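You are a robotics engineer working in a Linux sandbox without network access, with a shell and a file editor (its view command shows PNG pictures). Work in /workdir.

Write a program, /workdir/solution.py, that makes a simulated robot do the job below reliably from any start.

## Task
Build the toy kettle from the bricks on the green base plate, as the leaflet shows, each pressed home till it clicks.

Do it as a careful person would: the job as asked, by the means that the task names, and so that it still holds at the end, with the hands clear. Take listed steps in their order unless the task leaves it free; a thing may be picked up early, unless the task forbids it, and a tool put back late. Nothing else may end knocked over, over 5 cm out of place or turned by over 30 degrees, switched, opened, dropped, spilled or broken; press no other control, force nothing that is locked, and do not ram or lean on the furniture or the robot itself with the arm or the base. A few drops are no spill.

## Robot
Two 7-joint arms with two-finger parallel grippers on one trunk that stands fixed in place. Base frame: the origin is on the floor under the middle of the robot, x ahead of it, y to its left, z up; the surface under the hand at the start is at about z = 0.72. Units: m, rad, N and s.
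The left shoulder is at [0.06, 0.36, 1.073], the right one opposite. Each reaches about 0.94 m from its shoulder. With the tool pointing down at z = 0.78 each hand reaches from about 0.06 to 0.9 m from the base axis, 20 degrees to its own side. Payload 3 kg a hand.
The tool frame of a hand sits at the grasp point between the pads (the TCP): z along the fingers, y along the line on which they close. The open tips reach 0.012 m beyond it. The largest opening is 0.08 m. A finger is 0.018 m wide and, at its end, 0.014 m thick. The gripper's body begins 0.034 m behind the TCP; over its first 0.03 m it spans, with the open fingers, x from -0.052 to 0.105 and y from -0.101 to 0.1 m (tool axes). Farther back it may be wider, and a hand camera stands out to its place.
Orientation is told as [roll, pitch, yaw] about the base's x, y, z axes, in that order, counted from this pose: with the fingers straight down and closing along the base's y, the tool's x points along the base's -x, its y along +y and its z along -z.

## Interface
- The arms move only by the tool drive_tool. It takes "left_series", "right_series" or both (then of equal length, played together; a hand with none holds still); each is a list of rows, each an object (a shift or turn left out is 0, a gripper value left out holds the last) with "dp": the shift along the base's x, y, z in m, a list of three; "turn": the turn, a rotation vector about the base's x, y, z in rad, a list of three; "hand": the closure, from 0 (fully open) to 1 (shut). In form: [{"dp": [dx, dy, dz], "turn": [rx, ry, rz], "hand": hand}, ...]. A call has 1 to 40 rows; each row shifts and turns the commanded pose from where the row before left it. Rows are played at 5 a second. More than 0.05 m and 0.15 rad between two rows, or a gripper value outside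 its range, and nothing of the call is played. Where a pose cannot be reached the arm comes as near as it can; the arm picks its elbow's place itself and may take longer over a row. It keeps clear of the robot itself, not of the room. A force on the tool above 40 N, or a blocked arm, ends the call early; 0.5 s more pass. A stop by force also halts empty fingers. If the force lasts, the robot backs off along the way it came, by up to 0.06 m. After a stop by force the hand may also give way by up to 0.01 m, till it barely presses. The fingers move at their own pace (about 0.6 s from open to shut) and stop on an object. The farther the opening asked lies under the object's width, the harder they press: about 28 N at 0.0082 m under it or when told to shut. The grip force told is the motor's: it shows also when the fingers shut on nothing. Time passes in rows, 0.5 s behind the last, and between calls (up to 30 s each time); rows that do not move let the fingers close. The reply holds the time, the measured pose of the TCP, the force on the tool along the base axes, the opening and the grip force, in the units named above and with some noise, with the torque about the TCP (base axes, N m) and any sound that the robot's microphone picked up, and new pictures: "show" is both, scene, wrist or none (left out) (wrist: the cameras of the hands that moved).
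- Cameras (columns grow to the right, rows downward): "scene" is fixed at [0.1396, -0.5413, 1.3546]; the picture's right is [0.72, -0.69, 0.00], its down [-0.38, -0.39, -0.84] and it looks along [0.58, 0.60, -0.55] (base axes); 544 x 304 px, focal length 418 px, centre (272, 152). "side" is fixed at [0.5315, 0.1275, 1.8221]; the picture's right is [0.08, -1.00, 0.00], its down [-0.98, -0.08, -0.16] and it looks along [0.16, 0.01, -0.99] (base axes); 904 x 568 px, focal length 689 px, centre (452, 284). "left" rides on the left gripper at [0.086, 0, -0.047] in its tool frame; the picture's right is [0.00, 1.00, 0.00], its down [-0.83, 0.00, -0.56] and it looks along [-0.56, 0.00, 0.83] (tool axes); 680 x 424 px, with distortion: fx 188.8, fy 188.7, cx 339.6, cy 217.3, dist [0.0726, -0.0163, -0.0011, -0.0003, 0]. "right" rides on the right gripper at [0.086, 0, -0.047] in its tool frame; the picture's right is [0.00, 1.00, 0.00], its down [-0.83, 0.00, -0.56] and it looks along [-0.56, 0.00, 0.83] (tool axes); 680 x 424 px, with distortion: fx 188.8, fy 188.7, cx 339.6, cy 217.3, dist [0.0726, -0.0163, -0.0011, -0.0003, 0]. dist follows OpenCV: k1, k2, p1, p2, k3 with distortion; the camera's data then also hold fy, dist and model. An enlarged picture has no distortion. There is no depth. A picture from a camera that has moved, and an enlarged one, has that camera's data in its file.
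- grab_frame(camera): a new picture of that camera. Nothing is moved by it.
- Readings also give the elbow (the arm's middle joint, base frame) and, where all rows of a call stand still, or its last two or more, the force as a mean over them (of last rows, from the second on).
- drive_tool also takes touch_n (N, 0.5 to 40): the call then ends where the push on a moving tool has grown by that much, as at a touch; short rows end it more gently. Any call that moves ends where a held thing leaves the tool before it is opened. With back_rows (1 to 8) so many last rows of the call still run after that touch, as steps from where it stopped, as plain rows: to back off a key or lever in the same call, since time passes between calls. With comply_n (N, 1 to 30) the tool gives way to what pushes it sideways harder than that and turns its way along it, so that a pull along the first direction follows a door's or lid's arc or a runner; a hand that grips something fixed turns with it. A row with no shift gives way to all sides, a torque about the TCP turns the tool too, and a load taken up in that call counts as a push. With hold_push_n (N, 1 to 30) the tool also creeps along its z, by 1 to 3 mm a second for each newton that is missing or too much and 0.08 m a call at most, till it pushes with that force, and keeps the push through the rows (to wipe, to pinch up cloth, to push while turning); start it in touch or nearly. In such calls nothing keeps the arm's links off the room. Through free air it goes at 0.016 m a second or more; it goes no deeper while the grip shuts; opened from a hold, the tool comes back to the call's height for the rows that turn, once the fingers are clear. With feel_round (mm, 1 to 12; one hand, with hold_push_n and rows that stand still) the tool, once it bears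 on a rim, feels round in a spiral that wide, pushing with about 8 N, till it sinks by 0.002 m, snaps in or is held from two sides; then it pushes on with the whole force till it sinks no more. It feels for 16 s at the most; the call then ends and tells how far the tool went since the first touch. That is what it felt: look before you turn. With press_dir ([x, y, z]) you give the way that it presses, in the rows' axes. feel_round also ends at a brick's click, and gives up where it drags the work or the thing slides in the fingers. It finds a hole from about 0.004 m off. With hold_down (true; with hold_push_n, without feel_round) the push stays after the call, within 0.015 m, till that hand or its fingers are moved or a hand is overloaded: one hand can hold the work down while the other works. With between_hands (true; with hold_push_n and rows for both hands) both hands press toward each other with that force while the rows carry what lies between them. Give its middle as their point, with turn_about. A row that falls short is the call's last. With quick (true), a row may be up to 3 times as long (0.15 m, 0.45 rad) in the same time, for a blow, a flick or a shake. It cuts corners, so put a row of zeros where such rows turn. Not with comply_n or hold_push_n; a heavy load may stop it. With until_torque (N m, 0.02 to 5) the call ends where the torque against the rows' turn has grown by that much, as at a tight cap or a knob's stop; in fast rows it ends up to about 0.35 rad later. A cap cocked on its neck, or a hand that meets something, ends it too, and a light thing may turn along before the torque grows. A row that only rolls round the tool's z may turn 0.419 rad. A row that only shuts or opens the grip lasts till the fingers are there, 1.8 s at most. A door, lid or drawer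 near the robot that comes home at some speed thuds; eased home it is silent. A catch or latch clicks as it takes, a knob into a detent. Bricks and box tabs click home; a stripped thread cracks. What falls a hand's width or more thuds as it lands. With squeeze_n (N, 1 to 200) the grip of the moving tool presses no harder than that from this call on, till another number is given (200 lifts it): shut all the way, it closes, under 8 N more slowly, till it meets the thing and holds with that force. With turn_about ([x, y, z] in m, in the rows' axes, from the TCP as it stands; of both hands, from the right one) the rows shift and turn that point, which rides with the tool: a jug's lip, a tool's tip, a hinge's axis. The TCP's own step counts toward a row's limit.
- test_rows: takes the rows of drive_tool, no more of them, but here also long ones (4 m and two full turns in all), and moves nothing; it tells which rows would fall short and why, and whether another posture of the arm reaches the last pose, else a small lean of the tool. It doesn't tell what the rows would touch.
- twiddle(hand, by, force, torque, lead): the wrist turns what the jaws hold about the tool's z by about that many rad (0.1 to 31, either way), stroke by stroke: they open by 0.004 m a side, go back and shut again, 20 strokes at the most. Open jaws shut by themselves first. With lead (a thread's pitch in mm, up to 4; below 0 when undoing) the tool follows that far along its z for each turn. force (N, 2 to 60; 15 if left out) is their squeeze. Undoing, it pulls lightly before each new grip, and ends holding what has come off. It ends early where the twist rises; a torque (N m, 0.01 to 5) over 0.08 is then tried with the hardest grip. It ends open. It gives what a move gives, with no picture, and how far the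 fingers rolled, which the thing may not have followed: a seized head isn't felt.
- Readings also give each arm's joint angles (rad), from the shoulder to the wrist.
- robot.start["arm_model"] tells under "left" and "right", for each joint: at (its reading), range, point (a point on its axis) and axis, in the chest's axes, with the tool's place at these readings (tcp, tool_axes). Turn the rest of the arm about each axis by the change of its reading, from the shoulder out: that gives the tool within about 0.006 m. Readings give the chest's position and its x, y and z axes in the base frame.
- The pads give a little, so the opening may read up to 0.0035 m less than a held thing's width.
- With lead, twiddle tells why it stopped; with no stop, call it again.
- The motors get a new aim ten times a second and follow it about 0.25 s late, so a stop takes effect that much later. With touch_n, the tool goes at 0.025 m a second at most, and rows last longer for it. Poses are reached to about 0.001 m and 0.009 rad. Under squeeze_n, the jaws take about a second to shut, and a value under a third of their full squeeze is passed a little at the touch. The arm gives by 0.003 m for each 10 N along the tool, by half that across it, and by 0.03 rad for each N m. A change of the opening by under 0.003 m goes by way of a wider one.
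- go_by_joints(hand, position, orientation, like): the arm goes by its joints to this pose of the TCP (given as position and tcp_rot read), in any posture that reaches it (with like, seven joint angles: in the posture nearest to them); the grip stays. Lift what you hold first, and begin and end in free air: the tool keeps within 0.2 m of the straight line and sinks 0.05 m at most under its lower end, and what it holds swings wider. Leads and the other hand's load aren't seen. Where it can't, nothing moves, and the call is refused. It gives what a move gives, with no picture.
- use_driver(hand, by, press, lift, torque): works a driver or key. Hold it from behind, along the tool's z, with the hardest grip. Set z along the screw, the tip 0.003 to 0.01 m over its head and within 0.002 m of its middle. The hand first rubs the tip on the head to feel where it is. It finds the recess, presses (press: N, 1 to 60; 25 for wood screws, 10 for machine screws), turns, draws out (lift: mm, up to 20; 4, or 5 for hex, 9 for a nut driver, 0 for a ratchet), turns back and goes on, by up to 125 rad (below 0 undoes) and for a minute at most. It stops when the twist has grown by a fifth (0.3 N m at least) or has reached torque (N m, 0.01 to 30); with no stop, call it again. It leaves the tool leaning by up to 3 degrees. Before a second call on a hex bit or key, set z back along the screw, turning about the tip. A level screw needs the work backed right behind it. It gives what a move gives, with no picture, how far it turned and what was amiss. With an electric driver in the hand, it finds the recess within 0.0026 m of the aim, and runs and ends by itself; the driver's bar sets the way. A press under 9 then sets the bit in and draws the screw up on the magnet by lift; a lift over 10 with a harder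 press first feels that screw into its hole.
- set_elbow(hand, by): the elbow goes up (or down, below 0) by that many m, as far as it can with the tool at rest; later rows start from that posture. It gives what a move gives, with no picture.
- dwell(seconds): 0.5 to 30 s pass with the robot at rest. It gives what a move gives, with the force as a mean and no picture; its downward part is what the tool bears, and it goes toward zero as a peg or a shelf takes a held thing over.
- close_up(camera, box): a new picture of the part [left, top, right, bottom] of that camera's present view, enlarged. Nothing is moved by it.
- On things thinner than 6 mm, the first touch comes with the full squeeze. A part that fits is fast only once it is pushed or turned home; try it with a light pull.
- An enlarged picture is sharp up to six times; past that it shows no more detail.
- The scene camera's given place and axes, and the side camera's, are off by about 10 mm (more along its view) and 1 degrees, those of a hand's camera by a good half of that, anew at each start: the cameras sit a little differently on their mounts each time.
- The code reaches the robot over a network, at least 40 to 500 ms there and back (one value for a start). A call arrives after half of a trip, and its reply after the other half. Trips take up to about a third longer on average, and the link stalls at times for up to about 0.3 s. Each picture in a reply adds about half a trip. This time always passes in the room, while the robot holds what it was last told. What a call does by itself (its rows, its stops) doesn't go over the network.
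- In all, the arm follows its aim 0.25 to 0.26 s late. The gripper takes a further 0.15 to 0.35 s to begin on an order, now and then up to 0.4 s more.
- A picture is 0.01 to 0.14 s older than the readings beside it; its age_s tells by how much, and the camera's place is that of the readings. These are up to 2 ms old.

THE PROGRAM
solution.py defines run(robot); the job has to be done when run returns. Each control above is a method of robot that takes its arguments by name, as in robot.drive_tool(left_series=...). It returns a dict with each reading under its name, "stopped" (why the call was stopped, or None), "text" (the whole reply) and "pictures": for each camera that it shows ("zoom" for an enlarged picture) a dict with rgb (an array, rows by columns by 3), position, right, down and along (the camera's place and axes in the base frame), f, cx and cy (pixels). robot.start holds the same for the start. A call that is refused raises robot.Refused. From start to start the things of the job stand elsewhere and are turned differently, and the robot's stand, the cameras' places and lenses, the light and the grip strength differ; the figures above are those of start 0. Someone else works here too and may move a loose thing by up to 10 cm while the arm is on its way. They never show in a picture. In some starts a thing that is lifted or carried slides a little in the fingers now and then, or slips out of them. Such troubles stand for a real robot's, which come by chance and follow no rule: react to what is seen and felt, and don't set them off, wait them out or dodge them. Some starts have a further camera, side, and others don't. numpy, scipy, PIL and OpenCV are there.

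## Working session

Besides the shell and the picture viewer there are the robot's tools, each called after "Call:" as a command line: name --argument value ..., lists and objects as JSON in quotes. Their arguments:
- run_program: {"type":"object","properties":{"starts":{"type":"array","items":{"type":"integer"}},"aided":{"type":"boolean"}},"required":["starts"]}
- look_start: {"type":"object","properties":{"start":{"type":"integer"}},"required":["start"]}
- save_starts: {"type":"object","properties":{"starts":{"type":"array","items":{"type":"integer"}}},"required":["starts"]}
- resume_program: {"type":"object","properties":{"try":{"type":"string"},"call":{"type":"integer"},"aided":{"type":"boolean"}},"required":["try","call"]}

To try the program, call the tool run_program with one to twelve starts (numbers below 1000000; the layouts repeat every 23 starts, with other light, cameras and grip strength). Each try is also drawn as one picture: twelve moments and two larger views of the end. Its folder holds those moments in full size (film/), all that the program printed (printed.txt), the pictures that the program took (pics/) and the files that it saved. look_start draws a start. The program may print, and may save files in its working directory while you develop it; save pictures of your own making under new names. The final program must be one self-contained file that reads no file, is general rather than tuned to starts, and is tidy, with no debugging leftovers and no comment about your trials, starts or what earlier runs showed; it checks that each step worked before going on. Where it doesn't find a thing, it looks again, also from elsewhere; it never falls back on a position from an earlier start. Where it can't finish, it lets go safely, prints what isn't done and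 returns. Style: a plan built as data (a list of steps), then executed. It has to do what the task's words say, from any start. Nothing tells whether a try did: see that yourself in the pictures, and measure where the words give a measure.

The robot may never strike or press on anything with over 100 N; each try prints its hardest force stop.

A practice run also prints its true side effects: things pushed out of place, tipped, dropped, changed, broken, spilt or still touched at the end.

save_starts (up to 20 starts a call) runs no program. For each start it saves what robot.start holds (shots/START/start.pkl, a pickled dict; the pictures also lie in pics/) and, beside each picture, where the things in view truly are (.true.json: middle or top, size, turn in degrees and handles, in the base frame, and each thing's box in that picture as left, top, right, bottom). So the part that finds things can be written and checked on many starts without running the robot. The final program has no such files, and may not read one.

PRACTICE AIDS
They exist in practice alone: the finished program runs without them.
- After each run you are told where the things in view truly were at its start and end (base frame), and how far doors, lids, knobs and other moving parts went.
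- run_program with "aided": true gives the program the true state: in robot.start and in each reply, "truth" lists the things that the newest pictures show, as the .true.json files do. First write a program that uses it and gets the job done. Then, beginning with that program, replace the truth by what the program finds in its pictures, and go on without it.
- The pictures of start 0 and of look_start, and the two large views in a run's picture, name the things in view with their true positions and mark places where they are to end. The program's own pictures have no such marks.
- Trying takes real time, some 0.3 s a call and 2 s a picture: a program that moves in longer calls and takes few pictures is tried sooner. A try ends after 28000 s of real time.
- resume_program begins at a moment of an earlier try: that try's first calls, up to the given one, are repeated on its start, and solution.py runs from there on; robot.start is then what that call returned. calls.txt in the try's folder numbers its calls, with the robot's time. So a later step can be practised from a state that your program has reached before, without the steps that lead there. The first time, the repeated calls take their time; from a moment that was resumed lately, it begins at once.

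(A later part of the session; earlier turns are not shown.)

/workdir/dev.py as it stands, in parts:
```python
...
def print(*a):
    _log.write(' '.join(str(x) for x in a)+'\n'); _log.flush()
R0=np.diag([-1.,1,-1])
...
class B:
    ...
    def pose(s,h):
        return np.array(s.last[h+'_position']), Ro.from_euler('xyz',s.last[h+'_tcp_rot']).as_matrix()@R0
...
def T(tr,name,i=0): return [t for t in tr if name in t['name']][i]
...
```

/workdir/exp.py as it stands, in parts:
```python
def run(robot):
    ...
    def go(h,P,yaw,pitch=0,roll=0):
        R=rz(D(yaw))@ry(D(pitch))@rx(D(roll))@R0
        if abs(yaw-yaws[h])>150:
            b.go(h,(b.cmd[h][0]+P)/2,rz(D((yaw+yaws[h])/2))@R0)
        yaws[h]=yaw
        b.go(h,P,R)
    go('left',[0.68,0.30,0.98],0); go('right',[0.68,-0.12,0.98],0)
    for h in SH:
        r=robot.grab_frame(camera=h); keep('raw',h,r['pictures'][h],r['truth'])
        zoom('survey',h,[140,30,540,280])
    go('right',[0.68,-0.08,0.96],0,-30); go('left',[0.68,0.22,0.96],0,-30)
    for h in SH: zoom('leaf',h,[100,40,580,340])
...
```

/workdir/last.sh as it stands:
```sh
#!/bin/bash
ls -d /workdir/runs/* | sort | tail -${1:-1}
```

Call:
run_program --starts '[1,4,5]' --aided true

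```text
start 1: the program ran to its end; ended at 67 s after 46 calls; force stops 0; side effects: none; picture: runs/012_start1/film.png
truly, at the start (base frame, m): green base plate middle [0.748, 0.081, 0.725], turned -125.0 degrees; red two-by-six brick middle [0.658, -0.236, 0.732], turned -56.0 degrees; red two-by-eight brick middle [0.743, 0.408, 0.732], turned -101.0 degrees; white two-by-two brick middle [0.744, -0.071, 0.732], turned 106.0 degrees; red two-by-two sloped brick middle [0.914, 0.39, 0.732], turned -57.0 degrees; red two-by-two sloped brick middle [0.814, 0.231, 0.732], turned 122.0 degrees; red two-by-two sloped brick middle [0.824, 0.397, 0.732], turned -103.0 degrees; yellow two-by-two building plate middle [0.708, -0.135, 0.725], turned -85.0 degrees; blue one-by-two brick middle [0.642, 0.373, 0.732], turned 97.0 degrees; blue one-by-two brick middle [0.687, 0.464, 0.732], turned 80.0 degrees; blue two-by-four arch brick middle [0.89, -0.079, 0.732], turned -78.0 degrees; yellow two-by-two building plate middle [0.666, 0.275, 0.725], turned 90.0 degrees
truly, at the end (base frame, m): green base plate middle [0.748, 0.081, 0.725], turned -125.0 degrees; red two-by-six brick middle [0.658, -0.236, 0.732], turned -56.0 degrees; red two-by-eight brick middle [0.743, 0.408, 0.732], turned -101.0 degrees; white two-by-two brick middle [0.744, -0.071, 0.732], turned 106.0 degrees; red two-by-two sloped brick middle [0.914, 0.39, 0.732], turned -57.0 degrees; red two-by-two sloped brick middle [0.814, 0.231, 0.732], turned 122.0 degrees; red two-by-two sloped brick middle [0.824, 0.397, 0.732], turned -103.0 degrees; yellow two-by-two building plate middle [0.708, -0.135, 0.725], turned -85.0 degrees; blue one-by-two brick middle [0.642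, 0.373, 0.732], turned 97.0 degrees; blue one-by-two brick middle [0.687, 0.464, 0.732], turned 80.0 degrees; blue two-by-four arch brick middle [0.89, -0.079, 0.732], turned -78.0 degrees; yellow two-by-two building plate middle [0.666, 0.275, 0.725], turned 90.0 degrees

start 4: the program ran to its end; ended at 56 s after 46 calls; force stops 0; side effects: none; picture: runs/012_start4/film.png
truly, at the start (base frame, m): green base plate middle [0.75, 0.105, 0.725], turned -97.0 degrees; red two-by-six brick middle [0.676, -0.27, 0.732], turned -105.0 degrees; red two-by-eight brick middle [0.741, 0.415, 0.732], turned -96.0 degrees; white two-by-two brick middle [0.797, -0.081, 0.732], turned 111.0 degrees; red two-by-two sloped brick middle [0.886, 0.47, 0.732], turned -90.0 degrees; red two-by-two sloped brick middle [0.926, 0.299, 0.732], turned 84.0 degrees; red two-by-two sloped brick middle [0.767, 0.26, 0.732], turned -94.0 degrees; yellow two-by-two building plate middle [0.672, -0.021, 0.725], turned -58.0 degrees; blue one-by-two brick middle [0.76, 0.311, 0.732], turned 60.0 degrees; blue one-by-two brick middle [0.679, 0.393, 0.732], turned 98.0 degrees; blue two-by-four arch brick middle [0.851, -0.009, 0.732], turned -85.0 degrees; yellow two-by-two building plate middle [0.705, 0.289, 0.725], turned 83.0 degrees
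truly, at the end (base frame, m): green base plate middle [0.75, 0.105, 0.725], turned -97.0 degrees; red two-by-six brick middle [0.676, -0.27, 0.732], turned -105.0 degrees; red two-by-eight brick middle [0.741, 0.415, 0.732], turned -96.0 degrees; white two-by-two brick middle [0.797, -0.081, 0.732], turned 111.0 degrees; red two-by-two sloped brick middle [0.886, 0.47, 0.732], turned -90.0 degrees; red two-by-two sloped brick middle [0.926, 0.299, 0.732], turned 84.0 degrees; red two-by-two sloped brick middle [0.767, 0.26, 0.732], turned -94.0 degrees; yellow two-by-two building plate middle [0.672, -0.021, 0.725], turned -58.0 degrees; blue one-by-two brick middle [0.76, 0.311, 0.732], turned 60.0 degrees; blue one-by-two brick middle [0.679, 0.393, 0.732], turned 98.0 degrees; blue two-by-four arch brick middle [0.851, -0.009, 0.732], turned -85.0 degrees; yellow two-by-two building plate middle [0.705, 0.289, 0.725], turned 83.0 degrees; toy kettle leaflet middle [1.006, 0.002, 0.853], turned -89.0 degrees

start 5: the program ran to its end; ended at 60 s after 46 calls; force stops 0; side effects: none; picture: runs/012_start5/film.png
truly, at the start (base frame, m): green base plate middle [0.818, 0.097, 0.725], turned -86.0 degrees; red two-by-six brick middle [0.671, -0.204, 0.732], turned -56.0 degrees; red two-by-eight brick middle [0.748, 0.36, 0.732], turned -76.0 degrees; white two-by-two brick middle [0.821, -0.144, 0.732], turned 102.0 degrees; red two-by-two sloped brick middle [0.927, 0.319, 0.732], turned -115.0 degrees; red two-by-two sloped brick middle [0.854, 0.297, 0.732], turned 109.0 degrees; red two-by-two sloped brick middle [0.845, 0.373, 0.732], turned -63.0 degrees; yellow two-by-two building plate middle [0.646, 0.004, 0.725],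 turned -105.0 degrees; blue one-by-two brick middle [0.694, 0.345, 0.732], turned 93.0 degrees; blue one-by-two brick middle [0.715, 0.483, 0.732], turned 80.0 degrees; blue two-by-four arch brick middle [0.711, -0.017, 0.732], turned -73.0 degrees; yellow two-by-two building plate middle [0.671, 0.19, 0.725], turned 122.0 degrees
truly, at the end (base frame, m): green base plate middle [0.818, 0.097, 0.725], turned -86.0 degrees; red two-by-six brick middle [0.671, -0.204, 0.732], turned -56.0 degrees; red two-by-eight brick middle [0.748, 0.36, 0.732], turned -76.0 degrees; white two-by-two brick middle [0.821, -0.144, 0.732], turned 102.0 degrees; red two-by-two sloped brick middle [0.927, 0.319, 0.732], turned -115.0 degrees; red two-by-two sloped brick middle [0.854, 0.297, 0.732], turned 109.0 degrees; red two-by-two sloped brick middle [0.845, 0.373, 0.732], turned -63.0 degrees; yellow two-by-two building plate middle [0.646, 0.004, 0.725], turned -105.0 degrees; blue one-by-two brick middle [0.694, 0.345, 0.732], turned 93.0 degrees; blue one-by-two brick middle [0.715, 0.483, 0.732], turned 80.0 degrees; blue two-by-four arch brick middle [0.711, -0.017, 0.732], turned -73.0 degrees; yellow two-by-two building plate middle [0.671, 0.19, 0.725], turned 122.0 degrees; toy kettle leaflet middle [1.083, 0.021, 0.853], turned -105.0 degrees
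```

```bash
cd /workdir; cat > tmp/mont.py <<'E'
import pickle,sys,cv2,numpy as np
def mont(ims,path,cols=4,w=450):
    ims=[cv2.resize(i,(w,int(w*424/680)),interpolation=cv2.INTER_AREA) for i in ims]
    while len(ims)%cols: ims.append(ims[0]*0)
    cv2.imwrite(path,np.vstack([np.hstack(ims[i:i+cols]) for i in range(0,len(ims),cols)]))
if __name__=='__main__':
    d=pickle.load(open(sys.argv[1]+'/data.pkl','rb'))
    mont([x['pic']['rgb'][:,:,::-1] for x in d],'tmp/g.png',4,420)
E
python3 tmp/mont.py $(./last.sh); grep -c . $(./last.sh)/log.txt; awk '{print}' $(./last.sh)/log.txt | cut -c1-120 | sort -k8 | tail -3
```

```text
23
go left [0.7931 0.2594 0.895 ] err mm [-2.3 -2.6 -2.8] rot [-0.009  0.038  0.084] F [-0.4, 1.0, 0.6] []
go left [0.671 0.19  0.82 ] err mm [-2.4  0.3 -0.8] rot [-0.029 -0.     0.089] F [-0.3, -0.3, 0.5] []
go right [ 0.5  -0.3   0.98] err mm [1.6 1.1 0.1] rot [ 0.004 -0.002 -0.003] F [0.2, 0.0, -0.6] []
```

View /workdir/tmp/g.png

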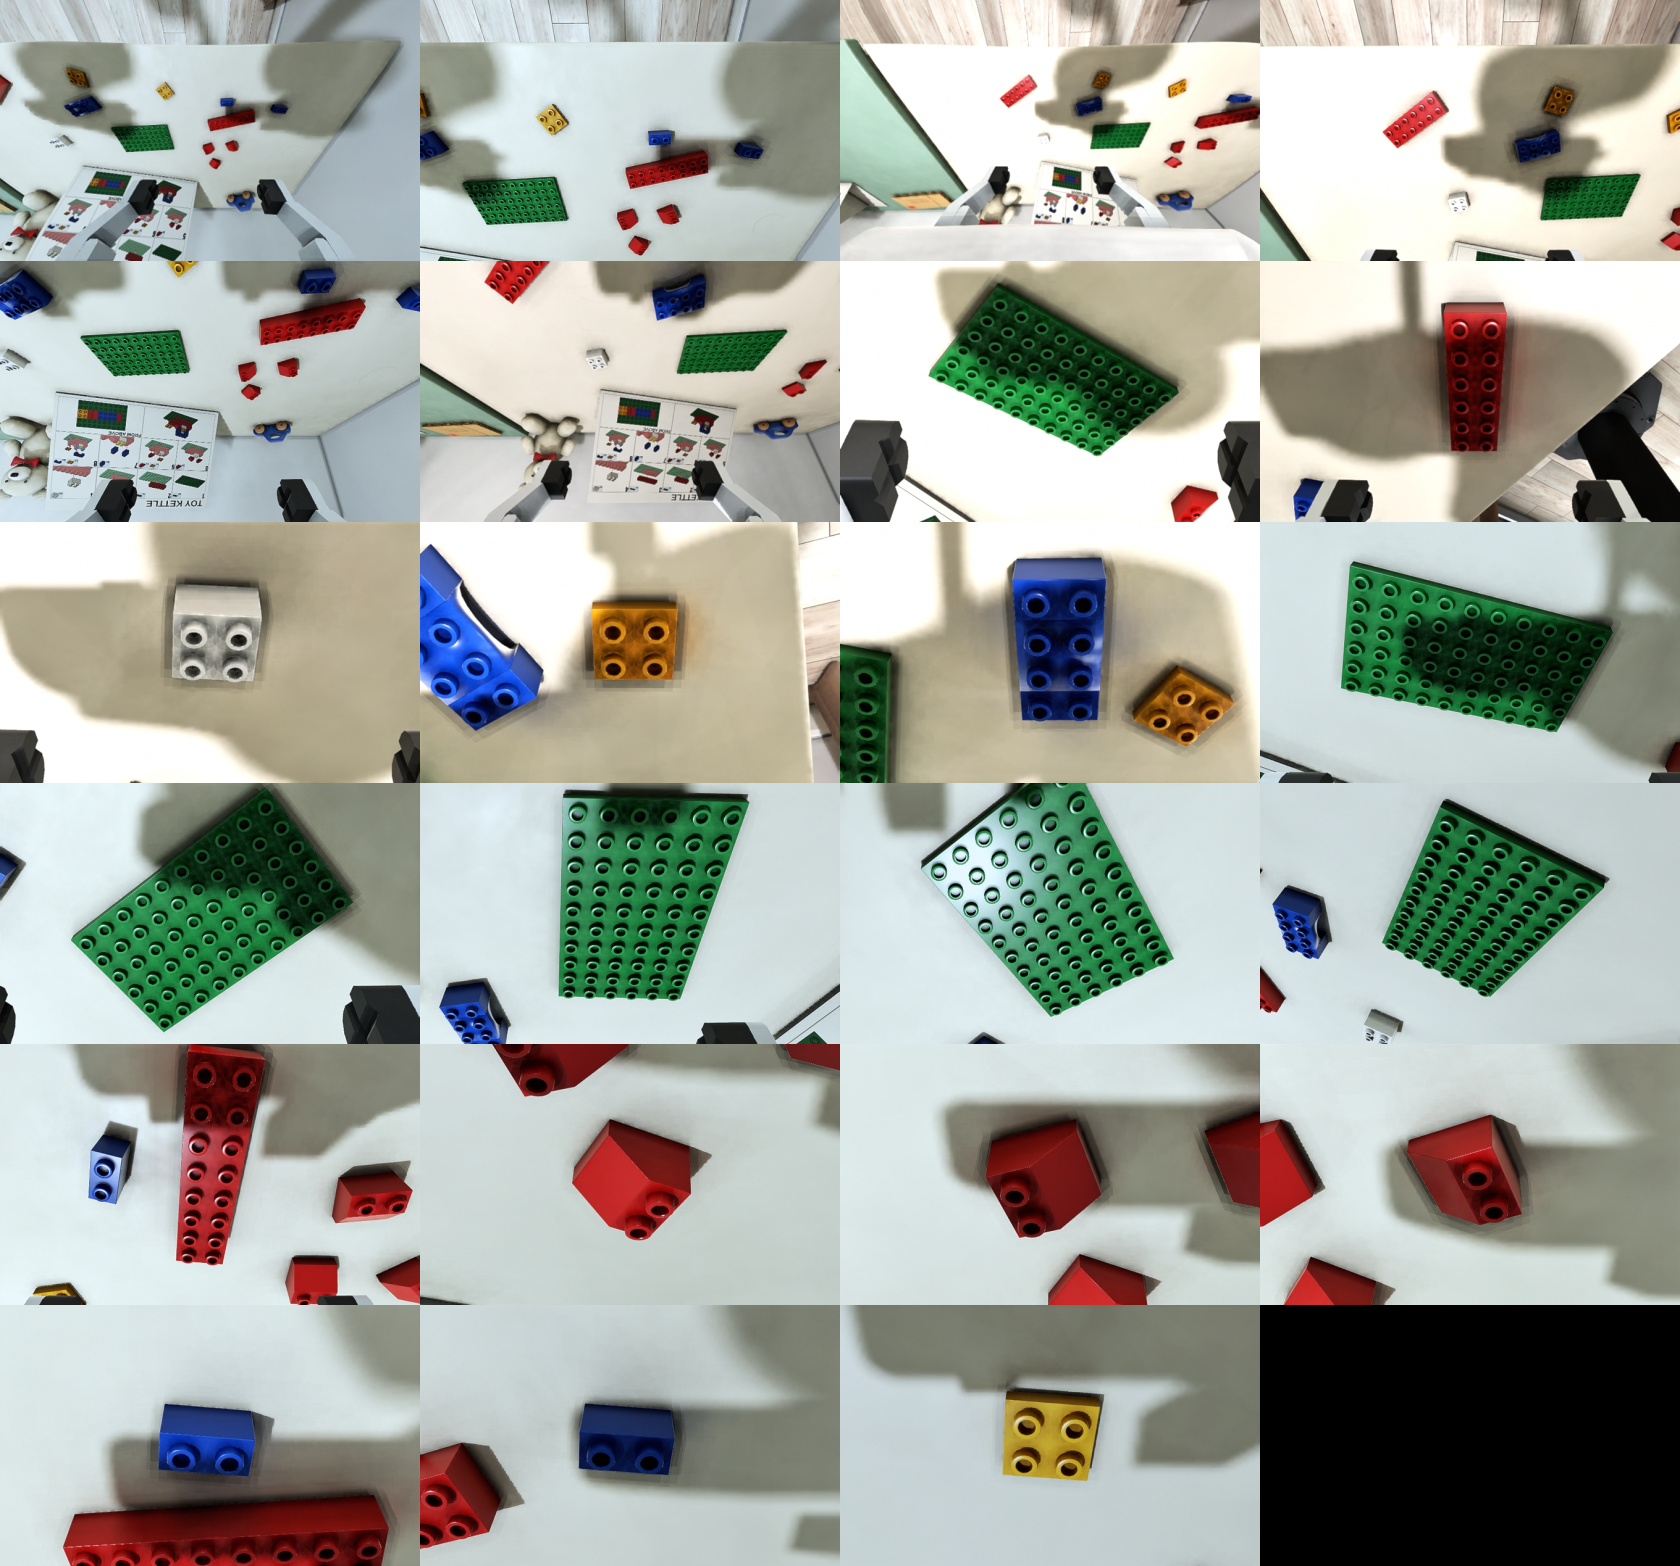

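```bash
cd /workdir; python3 - <<'E'
s=open('exp.py').read()
s=s.replace("        b.go(h,P,R)\n    go('left',[0.68","""        b.go(h,P,R)
        for _ in range(3):
            p,Q=b.pose(h)
            if np.linalg.norm(p-P)<0.002 and np.linalg.norm(Q-R)<0.012: break
            b.go(h,P,R)
    go('left',[0.68""")
open('exp.py','w').write(s)
E
cp exp.py collect.py; cat dev.py exp.py > solution.py
```

```text
(no output)
```

Call:
run_program --starts '[0,2,3,6,8,11,12,13,15,19,20,22]' --aided true

```text
start 0: the program ran to its end; ended at 95 s after 76 calls; force stops 0; side effects: none; picture: runs/013_start0/film.png
truly, at the start (base frame, m): green base plate middle [0.742, 0.093, 0.725], turned -98.0 degrees; red two-by-six brick middle [0.798, -0.287, 0.732], turned -96.0 degrees; red two-by-eight brick middle [0.769, 0.264, 0.732], turned -79.0 degrees; white two-by-two brick middle [0.856, -0.145, 0.732], turned 112.0 degrees; red two-by-two sloped brick middle [0.778, 0.471, 0.732], turned -94.0 degrees; red two-by-two sloped brick middle [0.855, 0.261, 0.732], turned 124.0 degrees; red two-by-two sloped brick middle [0.848, 0.336, 0.732], turned -83.0 degrees; yellow two-by-two building plate middle [0.792, -0.166, 0.725], turned -67.0 degrees; blue one-by-two brick middle [0.633, 0.334, 0.732], turned 84.0 degrees; blue one-by-two brick middle [0.614, 0.421, 0.732], turned 73.0 degrees; blue two-by-four arch brick middle [0.763, -0.081, 0.732], turned -54.0 degrees; yellow two-by-two building plate middle [0.679, 0.292, 0.725], turned 86.0 degrees
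truly, at the end (base frame, m): green base plate middle [0.742, 0.093, 0.725], turned -98.0 degrees; red two-by-six brick middle [0.798, -0.287, 0.732], turned -96.0 degrees; red two-by-eight brick middle [0.769, 0.264, 0.732], turned -79.0 degrees; white two-by-two brick middle [0.856, -0.145, 0.732], turned 112.0 degrees; red two-by-two sloped brick middle [0.778, 0.471, 0.732], turned -94.0 degrees; red two-by-two sloped brick middle [0.855, 0.261, 0.732], turned 124.0 degrees; red two-by-two sloped brick middle [0.848, 0.336, 0.732], turned -83.0 degrees; yellow two-by-two building plate middle [0.792, -0.166, 0.725], turned -67.0 degrees; blue one-by-two brick middle [0.633, 0.334, 0.732], turned 84.0 degrees; blue one-by-two brick middle [0.614, 0.421, 0.732], turned 73.0 degrees; blue two-by-four arch brick middle [0.763, -0.081, 0.732], turned -54.0 degrees; yellow two-by-two building plate middle [0.679, 0.292, 0.725], turned 86.0 degrees

start 2: the program ran to its end; ended at 80 s after 85 calls; force stops 0; side effects: none; picture: runs/013_start2/film.png
truly, at the start (base frame, m): green base plate middle [0.786, 0.051, 0.725], turned -89.0 degrees; red two-by-six brick middle [0.845, -0.194, 0.732], turned -66.0 degrees; red two-by-eight brick middle [0.755, 0.314, 0.732], turned -108.0 degrees; white two-by-two brick middle [0.773, -0.087, 0.732], turned 52.0 degrees; red two-by-two sloped brick middle [0.938, 0.323, 0.732], turned -77.0 degrees; red two-by-two sloped brick middle [0.739, 0.201, 0.732], turned 119.0 degrees; red two-by-two sloped brick middle [0.855, 0.34, 0.732], turned -92.0 degrees; yellow two-by-two building plate middle [0.654, -0.105, 0.725], turned -118.0 degrees; blue one-by-two brick middle [0.72, 0.428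, 0.732], turned 60.0 degrees; blue one-by-two brick middle [0.644, 0.35, 0.732], turned 120.0 degrees; blue two-by-four arch brick middle [0.663, -0.013, 0.732], turned -97.0 degrees; yellow two-by-two building plate middle [0.659, 0.212, 0.725], turned 68.0 degrees
truly, at the end (base frame, m): green base plate middle [0.786, 0.051, 0.725], turned -89.0 degrees; red two-by-six brick middle [0.845, -0.194, 0.732], turned -66.0 degrees; red two-by-eight brick middle [0.755, 0.314, 0.732], turned -108.0 degrees; white two-by-two brick middle [0.773, -0.087, 0.732], turned 52.0 degrees; red two-by-two sloped brick middle [0.938, 0.323, 0.732], turned -77.0 degrees; red two-by-two sloped brick middle [0.739, 0.201, 0.732], turned 119.0 degrees; red two-by-two sloped brick middle [0.855, 0.34, 0.732], turned -92.0 degrees; yellow two-by-two building plate middle [0.654, -0.105, 0.725], turned -118.0 degrees; blue one-by-two brick middle [0.72, 0.428, 0.732], turned 60.0 degrees; blue one-by-two brick middle [0.644, 0.35, 0.732], turned 120.0 degrees; blue two-by-four arch brick middle [0.663, -0.013, 0.732], turned -97.0 degrees; yellow two-by-two building plate middle [0.659, 0.212, 0.725], turned 68.0 degrees; toy kettle leaflet middle [1.017, 0.029, 0.853], turned -83.0 degrees

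start 3: the program ran to its end; ended at 118 s after 92 calls; force stops 0; side effects: none; picture: runs/013_start3/film.png
truly, at the start (base frame, m): green base plate middle [0.784, 0.062, 0.725], turned -58.0 degrees; red two-by-six brick middle [0.7, -0.278, 0.732], turned -78.0 degrees; red two-by-eight brick middle [0.757, 0.39, 0.732], turned -112.0 degrees; white two-by-two brick middle [0.824, -0.114, 0.732], turned 72.0 degrees; red two-by-two sloped brick middle [0.888, 0.429, 0.732], turned -92.0 degrees; red two-by-two sloped brick middle [0.76, 0.192, 0.732], turned 112.0 degrees; red two-by-two sloped brick middle [0.859, 0.278, 0.732], turned -83.0 degrees; yellow two-by-two building plate middle [0.649, -0.037, 0.725], turned -104.0 degrees; blue one-by-two brick middle [0.646, 0.373, 0.732], turned 86.0 degrees; blue one-by-two brick middle [0.691, 0.462, 0.732], turned 108.0 degrees; blue two-by-four arch brick middle [0.759, -0.152, 0.732], turned -85.0 degrees; yellow two-by-two building plate middle [0.628, 0.166, 0.725], turned 106.0 degrees
truly, at the end (base frame, m): green base plate middle [0.784, 0.062, 0.725], turned -58.0 degrees; red two-by-six brick middle [0.7, -0.278, 0.732], turned -78.0 degrees; red two-by-eight brick middle [0.757, 0.39, 0.732], turned -112.0 degrees; white two-by-two brick middle [0.824, -0.114, 0.732], turned 72.0 degrees; red two-by-two sloped brick middle [0.888, 0.429, 0.732], turned -92.0 degrees; red two-by-two sloped brick middle [0.76, 0.192, 0.732], turned 112.0 degrees; red two-by-two sloped brick middle [0.859, 0.278, 0.732], turned -83.0 degrees; yellow two-by-two building plate middle [0.649, -0.037, 0.725], turned -104.0 degrees; blue one-by-two brick middle [0.646, 0.373, 0.732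], turned 86.0 degrees; blue one-by-two brick middle [0.691, 0.462, 0.732], turned 108.0 degrees; blue two-by-four arch brick middle [0.759, -0.152, 0.732], turned -85.0 degrees; yellow two-by-two building plate middle [0.628, 0.166, 0.725], turned 106.0 degrees; toy kettle leaflet middle [1.043, 0.079, 0.853], turned -105.0 degrees

start 6: the program ran to its end; ended at 89 s after 94 calls; force stops 0; side effects: none; picture: runs/013_start6/film.png
truly, at the start (base frame, m): green base plate middle [0.808, 0.105, 0.725], turned -63.0 degrees; red two-by-six brick middle [0.763, -0.285, 0.732], turned -53.0 degrees; red two-by-eight brick middle [0.775, 0.331, 0.732], turned -91.0 degrees; white two-by-two brick middle [0.749, -0.136, 0.732], turned 115.0 degrees; red two-by-two sloped brick middle [0.88, 0.332, 0.732], turned -89.0 degrees; red two-by-two sloped brick middle [0.91, 0.262, 0.732], turned 90.0 degrees; red two-by-two sloped brick middle [0.724, 0.388, 0.732], turned -72.0 degrees; yellow two-by-two building plate middle [0.682, -0.128, 0.725], turned -83.0 degrees; blue one-by-two brick middle [0.686, 0.238, 0.732], turned 84.0 degrees; blue one-by-two brick middle [0.752, 0.459, 0.732], turned 110.0 degrees; blue two-by-four arch brick middle [0.724, -0.04, 0.732], turned -85.0 degrees; yellow two-by-two building plate middle [0.646, 0.305, 0.725], turned 76.0 degrees
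truly, at the end (base frame, m): green base plate middle [0.808, 0.105, 0.725], turned -63.0 degrees; red two-by-six brick middle [0.763, -0.285, 0.732], turned -53.0 degrees; red two-by-eight brick middle [0.775, 0.331, 0.732], turned -91.0 degrees; white two-by-two brick middle [0.749, -0.136, 0.732], turned 115.0 degrees; red two-by-two sloped brick middle [0.88, 0.332, 0.732], turned -89.0 degrees; red two-by-two sloped brick middle [0.91, 0.262, 0.732], turned 90.0 degrees; red two-by-two sloped brick middle [0.724, 0.388, 0.732], turned -72.0 degrees; yellow two-by-two building plate middle [0.682, -0.128, 0.725], turned -83.0 degrees; blue one-by-two brick middle [0.686, 0.238, 0.732], turned 84.0 degrees; blue one-by-two brick middle [0.752, 0.459, 0.732], turned 110.0 degrees; blue two-by-four arch brick middle [0.724, -0.04, 0.732], turned -85.0 degrees; yellow two-by-two building plate middle [0.646, 0.305, 0.725], turned 76.0 degrees

start 8: the program ran to its end; ended at 91 s after 88 calls; force stops 0; side effects: none; picture: runs/013_start8/film.png
truly, at the start (base frame, m): green base plate middle [0.77, 0.049, 0.725], turned -75.0 degrees; red two-by-six brick middle [0.834, -0.204, 0.732], turned -116.0 degrees; red two-by-eight brick middle [0.756, 0.359, 0.732], turned -67.0 degrees; white two-by-two brick middle [0.866, -0.11, 0.732], turned 54.0 degrees; red two-by-two sloped brick middle [0.907, 0.397, 0.732], turned -106.0 degrees; red two-by-two sloped brick middle [0.841, 0.288, 0.732], turned 124.0 degrees; red two-by-two sloped brick middle [0.846, 0.373, 0.732], turned -98.0 degrees; yellow two-by-two building plate middle [0.628, -0.116, 0.725], turned -69.0 degrees; blue one-by-two brick middle [0.634, 0.348, 0.732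], turned 107.0 degrees; blue one-by-two brick middle [0.718, 0.461, 0.732], turned 72.0 degrees; blue two-by-four arch brick middle [0.656, -0.028, 0.732], turned -102.0 degrees; yellow two-by-two building plate middle [0.694, 0.258, 0.725], turned 98.0 degrees
truly, at the end (base frame, m): green base plate middle [0.77, 0.049, 0.725], turned -75.0 degrees; red two-by-six brick middle [0.834, -0.204, 0.732], turned -116.0 degrees; red two-by-eight brick middle [0.756, 0.359, 0.732], turned -67.0 degrees; white two-by-two brick middle [0.866, -0.11, 0.732], turned 54.0 degrees; red two-by-two sloped brick middle [0.907, 0.397, 0.732], turned -106.0 degrees; red two-by-two sloped brick middle [0.841, 0.288, 0.732], turned 124.0 degrees; red two-by-two sloped brick middle [0.846, 0.373, 0.732], turned -98.0 degrees; yellow two-by-two building plate middle [0.628, -0.116, 0.725], turned -69.0 degrees; blue one-by-two brick middle [0.634, 0.348, 0.732], turned 107.0 degrees; blue one-by-two brick middle [0.718, 0.461, 0.732], turned 72.0 degrees; blue two-by-four arch brick middle [0.656, -0.028, 0.732], turned -102.0 degrees; yellow two-by-two building plate middle [0.694, 0.258, 0.725], turned 98.0 degrees; toy kettle leaflet middle [1.006, 0.119, 0.853], turned -92.0 degrees

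start 11: the program ran to its end; ended at 82 s after 79 calls; force stops 0; side effects: none; picture: runs/013_start11/film.png
truly, at the start (base frame, m): green base plate middle [0.782, 0.086, 0.725], turned -70.0 degrees; red two-by-six brick middle [0.802, -0.246, 0.732], turned -91.0 degrees; red two-by-eight brick middle [0.735, 0.398, 0.732], turned -91.0 degrees; white two-by-two brick middle [0.848, -0.103, 0.732], turned 96.0 degrees; red two-by-two sloped brick middle [0.925, 0.392, 0.732], turned -59.0 degrees; red two-by-two sloped brick middle [0.801, 0.245, 0.732], turned 103.0 degrees; red two-by-two sloped brick middle [0.81, 0.404, 0.732], turned -112.0 degrees; yellow two-by-two building plate middle [0.696, -0.141, 0.725], turned -81.0 degrees; blue one-by-two brick middle [0.676, 0.348, 0.732], turned 120.0 degrees; blue one-by-two brick middle [0.657, 0.441, 0.732], turned 122.0 degrees; blue two-by-four arch brick middle [0.757, -0.09, 0.732], turned -105.0 degrees; yellow two-by-two building plate middle [0.727, 0.284, 0.725], turned 126.0 degrees
truly, at the end (base frame, m): green base plate middle [0.782, 0.086, 0.725], turned -70.0 degrees; red two-by-six brick middle [0.802, -0.246, 0.732], turned -91.0 degrees; red two-by-eight brick middle [0.735, 0.398, 0.732], turned -91.0 degrees; white two-by-two brick middle [0.848, -0.103, 0.732], turned 96.0 degrees; red two-by-two sloped brick middle [0.925, 0.392, 0.732], turned -59.0 degrees; red two-by-two sloped brick middle [0.801, 0.245, 0.732], turned 103.0 degrees; red two-by-two sloped brick middle [0.81, 0.404, 0.732], turned -112.0 degrees; yellow two-by-two building plate middle [0.696, -0.141, 0.725], turned -81.0 degrees; blue one-by-two brick middle [0.676, 0.348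, 0.732], turned 120.0 degrees; blue one-by-two brick middle [0.657, 0.441, 0.732], turned 122.0 degrees; blue two-by-four arch brick middle [0.757, -0.09, 0.732], turned -105.0 degrees; yellow two-by-two building plate middle [0.727, 0.284, 0.725], turned 126.0 degrees; toy kettle leaflet middle [1.036, -0.012, 0.853], turned -76.0 degrees

start 12: the program ran to its end; ended at 99 s after 87 calls; force stops 0; side effects: none; picture: runs/013_start12/film.png
truly, at the start (base frame, m): green base plate middle [0.819, 0.113, 0.725], turned -85.0 degrees; red two-by-six brick middle [0.668, -0.258, 0.732], turned -81.0 degrees; red two-by-eight brick middle [0.885, 0.329, 0.732], turned -95.0 degrees; white two-by-two brick middle [0.794, -0.031, 0.732], turned 68.0 degrees; red two-by-two sloped brick middle [0.772, 0.435, 0.732], turned -96.0 degrees; red two-by-two sloped brick middle [0.725, 0.217, 0.732], turned 53.0 degrees; red two-by-two sloped brick middle [0.783, 0.355, 0.732], turned -99.0 degrees; yellow two-by-two building plate middle [0.718, -0.151, 0.725], turned -94.0 degrees; blue one-by-two brick middle [0.686, 0.373, 0.732], turned 56.0 degrees; blue one-by-two brick middle [0.644, 0.364, 0.732], turned 77.0 degrees; blue two-by-four arch brick middle [0.718, 0.006, 0.732], turned -99.0 degrees; yellow two-by-two building plate middle [0.641, 0.183, 0.725], turned 118.0 degrees
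truly, at the end (base frame, m): green base plate middle [0.819, 0.113, 0.725], turned -85.0 degrees; red two-by-six brick middle [0.668, -0.258, 0.732], turned -81.0 degrees; red two-by-eight brick middle [0.885, 0.329, 0.732], turned -95.0 degrees; white two-by-two brick middle [0.794, -0.031, 0.732], turned 68.0 degrees; red two-by-two sloped brick middle [0.772, 0.435, 0.732], turned -96.0 degrees; red two-by-two sloped brick middle [0.725, 0.217, 0.732], turned 53.0 degrees; red two-by-two sloped brick middle [0.783, 0.355, 0.732], turned -99.0 degrees; yellow two-by-two building plate middle [0.718, -0.151, 0.725], turned -94.0 degrees; blue one-by-two brick middle [0.686, 0.373, 0.732], turned 56.0 degrees; blue one-by-two brick middle [0.644, 0.364, 0.732], turned 77.0 degrees; blue two-by-four arch brick middle [0.718, 0.006, 0.732], turned -99.0 degrees; yellow two-by-two building plate middle [0.641, 0.183, 0.725], turned 118.0 degrees; toy kettle leaflet middle [1.073, 0.126, 0.853], turned -77.0 degrees

start 13: the program ran to its end; ended at 83 s after 89 calls; force stops 0; side effects: none; picture: runs/013_start13/film.png
truly, at the start (base frame, m): green base plate middle [0.76, 0.098, 0.725], turned -108.0 degrees; red two-by-six brick middle [0.847, -0.264, 0.732], turned -95.0 degrees; red two-by-eight brick middle [0.751, 0.424, 0.732], turned -69.0 degrees; white two-by-two brick middle [0.853, -0.042, 0.732], turned 60.0 degrees; red two-by-two sloped brick middle [0.893, 0.35, 0.732], turned -52.0 degrees; red two-by-two sloped brick middle [0.756, 0.223, 0.732], turned 77.0 degrees; red two-by-two sloped brick middle [0.811, 0.268, 0.732], turned -73.0 degrees; yellow two-by-two building plate middle [0.639, -0.121, 0.725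], turned -109.0 degrees; blue one-by-two brick middle [0.614, 0.363, 0.732], turned 92.0 degrees; blue one-by-two brick middle [0.641, 0.413, 0.732], turned 114.0 degrees; blue two-by-four arch brick middle [0.752, -0.104, 0.732], turned -99.0 degrees; yellow two-by-two building plate middle [0.715, 0.309, 0.725], turned 110.0 degrees
truly, at the end (base frame, m): green base plate middle [0.76, 0.098, 0.725], turned -108.0 degrees; red two-by-six brick middle [0.847, -0.264, 0.732], turned -95.0 degrees; red two-by-eight brick middle [0.751, 0.424, 0.732], turned -69.0 degrees; white two-by-two brick middle [0.853, -0.042, 0.732], turned 60.0 degrees; red two-by-two sloped brick middle [0.893, 0.35, 0.732], turned -52.0 degrees; red two-by-two sloped brick middle [0.756, 0.223, 0.732], turned 77.0 degrees; red two-by-two sloped brick middle [0.811, 0.268, 0.732], turned -73.0 degrees; yellow two-by-two building plate middle [0.639, -0.121, 0.725], turned -109.0 degrees; blue one-by-two brick middle [0.614, 0.363, 0.732], turned 92.0 degrees; blue one-by-two brick middle [0.641, 0.413, 0.732], turned 114.0 degrees; blue two-by-four arch brick middle [0.752, -0.104, 0.732], turned -99.0 degrees; yellow two-by-two building plate middle [0.715, 0.309, 0.725], turned 110.0 degrees

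start 15: the program ran to its end; ended at 112 s after 86 calls; force stops 0; side effects: none; picture: runs/013_start15/film.png
truly, at the start (base frame, m): green base plate middle [0.78, 0.089, 0.725], turned -88.0 degrees; red two-by-six brick middle [0.773, -0.243, 0.732], turned -82.0 degrees; red two-by-eight brick middle [0.768, 0.368, 0.732], turned -87.0 degrees; white two-by-two brick middle [0.864, -0.034, 0.732], turned 81.0 degrees; red two-by-two sloped brick middle [0.849, 0.436, 0.732], turned -87.0 degrees; red two-by-two sloped brick middle [0.913, 0.279, 0.732], turned 115.0 degrees; red two-by-two sloped brick middle [0.794, 0.269, 0.732], turned -73.0 degrees; yellow two-by-two building plate middle [0.63, 0.008, 0.725], turned -106.0 degrees; blue one-by-two brick middle [0.642, 0.366, 0.732], turned 105.0 degrees; blue one-by-two brick middle [0.67, 0.421, 0.732], turned 96.0 degrees; blue two-by-four arch brick middle [0.751, -0.119, 0.732], turned -77.0 degrees; yellow two-by-two building plate middle [0.665, 0.295, 0.725], turned 83.0 degrees
truly, at the end (base frame, m): green base plate middle [0.78, 0.089, 0.725], turned -88.0 degrees; red two-by-six brick middle [0.773, -0.243, 0.732], turned -82.0 degrees; red two-by-eight brick middle [0.768, 0.368, 0.732], turned -87.0 degrees; white two-by-two brick middle [0.864, -0.034, 0.732], turned 81.0 degrees; red two-by-two sloped brick middle [0.849, 0.436, 0.732], turned -87.0 degrees; red two-by-two sloped brick middle [0.913, 0.279, 0.732], turned 115.0 degrees; red two-by-two sloped brick middle [0.794, 0.269, 0.732], turned -73.0 degrees; yellow two-by-two building plate middle [0.63, 0.008, 0.725], turned -106.0 degrees; blue one-by-two brick middle [0.642, 0.366, 0.732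], turned 105.0 degrees; blue one-by-two brick middle [0.67, 0.421, 0.732], turned 96.0 degrees; blue two-by-four arch brick middle [0.751, -0.119, 0.732], turned -77.0 degrees; yellow two-by-two building plate middle [0.665, 0.295, 0.725], turned 83.0 degrees

start 19: the program ran to its end; ended at 116 s after 106 calls; force stops 0; side effects: none; picture: runs/013_start19/film.png
truly, at the start (base frame, m): green base plate middle [0.777, 0.09, 0.725], turned -60.0 degrees; red two-by-six brick middle [0.759, -0.288, 0.732], turned -71.0 degrees; red two-by-eight brick middle [0.753, 0.306, 0.732], turned -87.0 degrees; white two-by-two brick middle [0.864, -0.116, 0.732], turned 86.0 degrees; red two-by-two sloped brick middle [0.938, 0.415, 0.732], turned -89.0 degrees; red two-by-two sloped brick middle [0.816, 0.229, 0.732], turned 89.0 degrees; red two-by-two sloped brick middle [0.82, 0.359, 0.732], turned -70.0 degrees; yellow two-by-two building plate middle [0.692, -0.038, 0.725], turned -75.0 degrees; blue one-by-two brick middle [0.698, 0.343, 0.732], turned 80.0 degrees; blue one-by-two brick middle [0.634, 0.351, 0.732], turned 68.0 degrees; blue two-by-four arch brick middle [0.768, -0.091, 0.732], turned -103.0 degrees; yellow two-by-two building plate middle [0.623, 0.282, 0.725], turned 89.0 degrees
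truly, at the end (base frame, m): green base plate middle [0.777, 0.09, 0.725], turned -60.0 degrees; red two-by-six brick middle [0.759, -0.288, 0.732], turned -71.0 degrees; red two-by-eight brick middle [0.753, 0.306, 0.732], turned -87.0 degrees; white two-by-two brick middle [0.864, -0.116, 0.732], turned 86.0 degrees; red two-by-two sloped brick middle [0.938, 0.415, 0.732], turned -89.0 degrees; red two-by-two sloped brick middle [0.816, 0.229, 0.732], turned 89.0 degrees; red two-by-two sloped brick middle [0.82, 0.359, 0.732], turned -70.0 degrees; yellow two-by-two building plate middle [0.692, -0.038, 0.725], turned -75.0 degrees; blue one-by-two brick middle [0.698, 0.343, 0.732], turned 80.0 degrees; blue one-by-two brick middle [0.634, 0.351, 0.732], turned 68.0 degrees; blue two-by-four arch brick middle [0.768, -0.091, 0.732], turned -103.0 degrees; yellow two-by-two building plate middle [0.623, 0.282, 0.725], turned 89.0 degrees

start 20: the program ran to its end; ended at 102 s after 82 calls; force stops 0; side effects: none; picture: runs/013_start20/film.png
truly, at the start (base frame, m): green base plate middle [0.769, 0.037, 0.725], turned -100.0 degrees; red two-by-six brick middle [0.811, -0.263, 0.732], turned -80.0 degrees; red two-by-eight brick middle [0.758, 0.354, 0.732], turned -74.0 degrees; white two-by-two brick middle [0.791, -0.113, 0.732], turned 109.0 degrees; red two-by-two sloped brick middle [0.935, 0.303, 0.732], turned -107.0 degrees; red two-by-two sloped brick middle [0.753, 0.229, 0.732], turned 62.0 degrees; red two-by-two sloped brick middle [0.879, 0.308, 0.732], turned -61.0 degrees; yellow two-by-two building plate middle [0.686, -0.15, 0.725], turned -85.0 degrees; blue one-by-two brick middle [0.693, 0.371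, 0.732], turned 116.0 degrees; blue one-by-two brick middle [0.704, 0.457, 0.732], turned 98.0 degrees; blue two-by-four arch brick middle [0.634, -0.048, 0.732], turned -78.0 degrees; yellow two-by-two building plate middle [0.669, 0.224, 0.725], turned 73.0 degrees
truly, at the end (base frame, m): green base plate middle [0.769, 0.037, 0.725], turned -100.0 degrees; red two-by-six brick middle [0.811, -0.263, 0.732], turned -80.0 degrees; red two-by-eight brick middle [0.758, 0.354, 0.732], turned -74.0 degrees; white two-by-two brick middle [0.791, -0.113, 0.732], turned 109.0 degrees; red two-by-two sloped brick middle [0.935, 0.303, 0.732], turned -107.0 degrees; red two-by-two sloped brick middle [0.753, 0.229, 0.732], turned 62.0 degrees; red two-by-two sloped brick middle [0.879, 0.308, 0.732], turned -61.0 degrees; yellow two-by-two building plate middle [0.686, -0.15, 0.725], turned -85.0 degrees; blue one-by-two brick middle [0.693, 0.371, 0.732], turned 116.0 degrees; blue one-by-two brick middle [0.704, 0.457, 0.732], turned 98.0 degrees; blue two-by-four arch brick middle [0.634, -0.048, 0.732], turned -78.0 degrees; yellow two-by-two building plate middle [0.669, 0.224, 0.725], turned 73.0 degrees; toy kettle leaflet middle [1.033, 0.016, 0.853], turned -104.0 degrees

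start 22: the program ran to its end; ended at 99 s after 93 calls; force stops 0; side effects: none; picture: runs/013_start22/film.png
truly, at the start (base frame, m): green base plate middle [0.754, 0.096, 0.725], turned -66.0 degrees; red two-by-six brick middle [0.766, -0.268, 0.732], turned -61.0 degrees; red two-by-eight brick middle [0.761, 0.369, 0.732], turned -90.0 degrees; white two-by-two brick middle [0.847, -0.11, 0.732], turned 69.0 degrees; red two-by-two sloped brick middle [0.934, 0.382, 0.732], turned -111.0 degrees; red two-by-two sloped brick middle [0.842, 0.241, 0.732], turned 97.0 degrees; red two-by-two sloped brick middle [0.844, 0.388, 0.732], turned -75.0 degrees; yellow two-by-two building plate middle [0.708, -0.157, 0.725], turned -68.0 degrees; blue one-by-two brick middle [0.626, 0.288, 0.732], turned 58.0 degrees; blue one-by-two brick middle [0.714, 0.486, 0.732], turned 65.0 degrees; blue two-by-four arch brick middle [0.746, -0.086, 0.732], turned -105.0 degrees; yellow two-by-two building plate middle [0.689, 0.316, 0.725], turned 77.0 degrees
truly, at the end (base frame, m): green base plate middle [0.754, 0.096, 0.725], turned -66.0 degrees; red two-by-six brick middle [0.766, -0.268, 0.732], turned -61.0 degrees; red two-by-eight brick middle [0.761, 0.369, 0.732], turned -90.0 degrees; white two-by-two brick middle [0.847, -0.11, 0.732], turned 69.0 degrees; red two-by-two sloped brick middle [0.934, 0.382, 0.732], turned -111.0 degrees; red two-by-two sloped brick middle [0.842, 0.241, 0.732], turned 97.0 degrees; red two-by-two sloped brick middle [0.844, 0.388, 0.732], turned -75.0 degrees; yellow two-by-two building plate middle [0.708, -0.157, 0.725], turned -68.0 degrees; blue one-by-two brick middle [0.626, 0.288,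 0.732], turned 58.0 degrees; blue one-by-two brick middle [0.714, 0.486, 0.732], turned 65.0 degrees; blue two-by-four arch brick middle [0.746, -0.086, 0.732], turned -105.0 degrees; yellow two-by-two building plate middle [0.689, 0.316, 0.725], turned 77.0 degrees
```

```bash
cd /workdir; cat > tmp/data.py <<'E'
import pickle,glob,re,numpy as np
def load():
    out={}
    for f in sorted(glob.glob('/workdir/runs/01[23]_*/data.pkl')):
        out[int(re.search(r'start(\d+)',f)[1])]=pickle.load(open(f,'rb'))
    return dict(sorted(out.items()))
def truth(s,d=None):
    import json
    th={}
    for f in glob.glob(f'/workdir/shots/{s%23}/pics/*.true.json'):
        for t in json.load(open(f))['things']: th[(t['name'],tuple(t['centre']))]=t
    for x in d or []:
        for t in x['truth'] or []:
            if 'leaflet' in t['name']: th[(t['name'],tuple(t['centre']))]=t
    return list(th.values())
E
cat > tmp/a.py <<'E'
import sys; sys.path.insert(0,'tmp')
from data import *; from mont import mont
from scipy.spatial.transform import Rotation as Ro
Dd=load(); R0=np.diag([-1.,1,-1])
for s,d in Dd.items():
    o=[]
    for h in ('left','right'):
        m=[];a=[]
        for x in d:
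            if x['hand']!=h: continue
            R=Ro.from_euler('xyz',x['rpy']).as_matrix()@R0; p=x['pic']
            m.append(R.T@(p['position']-x['pos'])); a.append(R.T@p['along'])
        o+=[np.round(np.median(m,0)*1e3,1),np.round(np.median(a,0),4)]
    lf=[(t['centre'][:2],t['yaw']) for t in truth(s,d) if 'leaf' in t['name']]
    print(s,*o,d[0]['pic']['f'],lf)
mont([[x for x in d if x['name']=='survey' and x['hand']=='right'][0]['pic']['rgb'][:,:,::-1] for d in Dd.values()],'tmp/g.png',4,450)
E
python3 tmp/a.py
```

```text
0 [ 85.3   0.7 -47.6] [-0.5622  0.      0.827 ] [ 86.1   0.6 -48.1] [-5.632e-01  7.000e-04  8.263e-01] 188.8 [([1.057, 0.054], -99.0)]
1 [ 86.5   0.8 -47.5] [-5.636e-01 -2.000e-04  8.259e-01] [ 86.5  -0.2 -47.8] [-0.5623 -0.0015  0.8269] 188.8 [([1.049, -0.028], -92.0)]
2 [ 85.1   0.5 -47.4] [-5.621e-01  3.000e-04  8.271e-01] [ 85.9   0.7 -47.7] [-0.5625  0.0012  0.8268] 188.8 [([1.017, 0.029], -83.0)]
3 [ 85.9   0.8 -47.5] [-5.630e-01  5.000e-04  8.264e-01] [ 86.2  -0.1 -47.8] [-5.634e-01  3.000e-04  8.262e-01] 188.8 [([1.043, 0.079], -105.0)]
4 [ 86.2  -0.5 -47.6] [-0.5618  0.      0.8273] [ 85.3  -0.2 -47.5] [-5.633e-01 -2.000e-04  8.262e-01] 188.8 [([1.006, 0.002], -89.0)]
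5 [ 85.9   0.8 -47.6] [-0.563  -0.0009  0.8265] [ 86.4   0.  -47.7] [-0.563  -0.0016  0.8265] 188.8 [([1.083, 0.021], -105.0)]
6 [ 85.   -0.5 -47.5] [-5.627e-01  1.000e-04  8.267e-01] [ 85.1  -0.1 -47.7] [-5.630e-01 -5.000e-04  8.265e-01] 188.8 [([1.116, 0.029], -103.0)]
8 [ 85.8  -0.7 -47.5] [-0.5621 -0.0009  0.827 ] [ 85.3  -0.3 -47.7] [-5.624e-01 -6.000e-04  8.269e-01] 188.8 [([1.006, 0.119], -92.0)]
11 [ 85.9   0.5 -47.5] [-5.632e-01 -4.000e-04  8.264e-01] [ 88.5   0.4 -46.1] [-0.5627 -0.0013  0.8267] 188.8 [([1.036, -0.012], -76.0)]
12 [ 86.4   0.5 -47.6] [-0.5616 -0.0011  0.8274] [ 86.6  -0.4 -47.6] [-5.617e-01 -1.000e-04  8.273e-01] 188.8 [([1.073, 0.126], -77.0)]
13 [ 86.   -0.3 -47. ] [-5.621e-01  8.000e-04  8.271e-01] [ 85.7  -0.6 -47.8] [-5.629e-01  8.000e-04  8.266e-01] 188.8 [([1.051, -0.007], -78.0)]
15 [ 86.6  -0.3 -47.6] [-5.619e-01 -4.000e-04  8.272e-01] [ 85.6  -0.3 -47.7] [-0.5611  0.0011  0.8277] 188.8 [([1.152, 0.103], -86.0)]
19 [ 85.1  -0.  -47.6] [-0.5638  0.0013  0.8259] [ 85.4   0.2 -47.8] [-0.5641  0.      0.8258] 188.8 [([1.049, 0.058], -106.0)]
20 [ 86.6   0.4 -47.7] [-5.630e-01  6.000e-04  8.265e-01] [ 86.1   0.  -47.9] [-5.636e-01 -3.000e-04  8.261e-01] 188.8 [([1.033, 0.016], -104.0)]
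22 [ 86.3  -0.3 -47.6] [-5.632e-01  4.000e-04  8.263e-01] [ 85.8  -0.4 -47.7] [-5.626e-01 -4.000e-04  8.267e-01] 188.8 [([1.116, -0.025], -93.0)]
```

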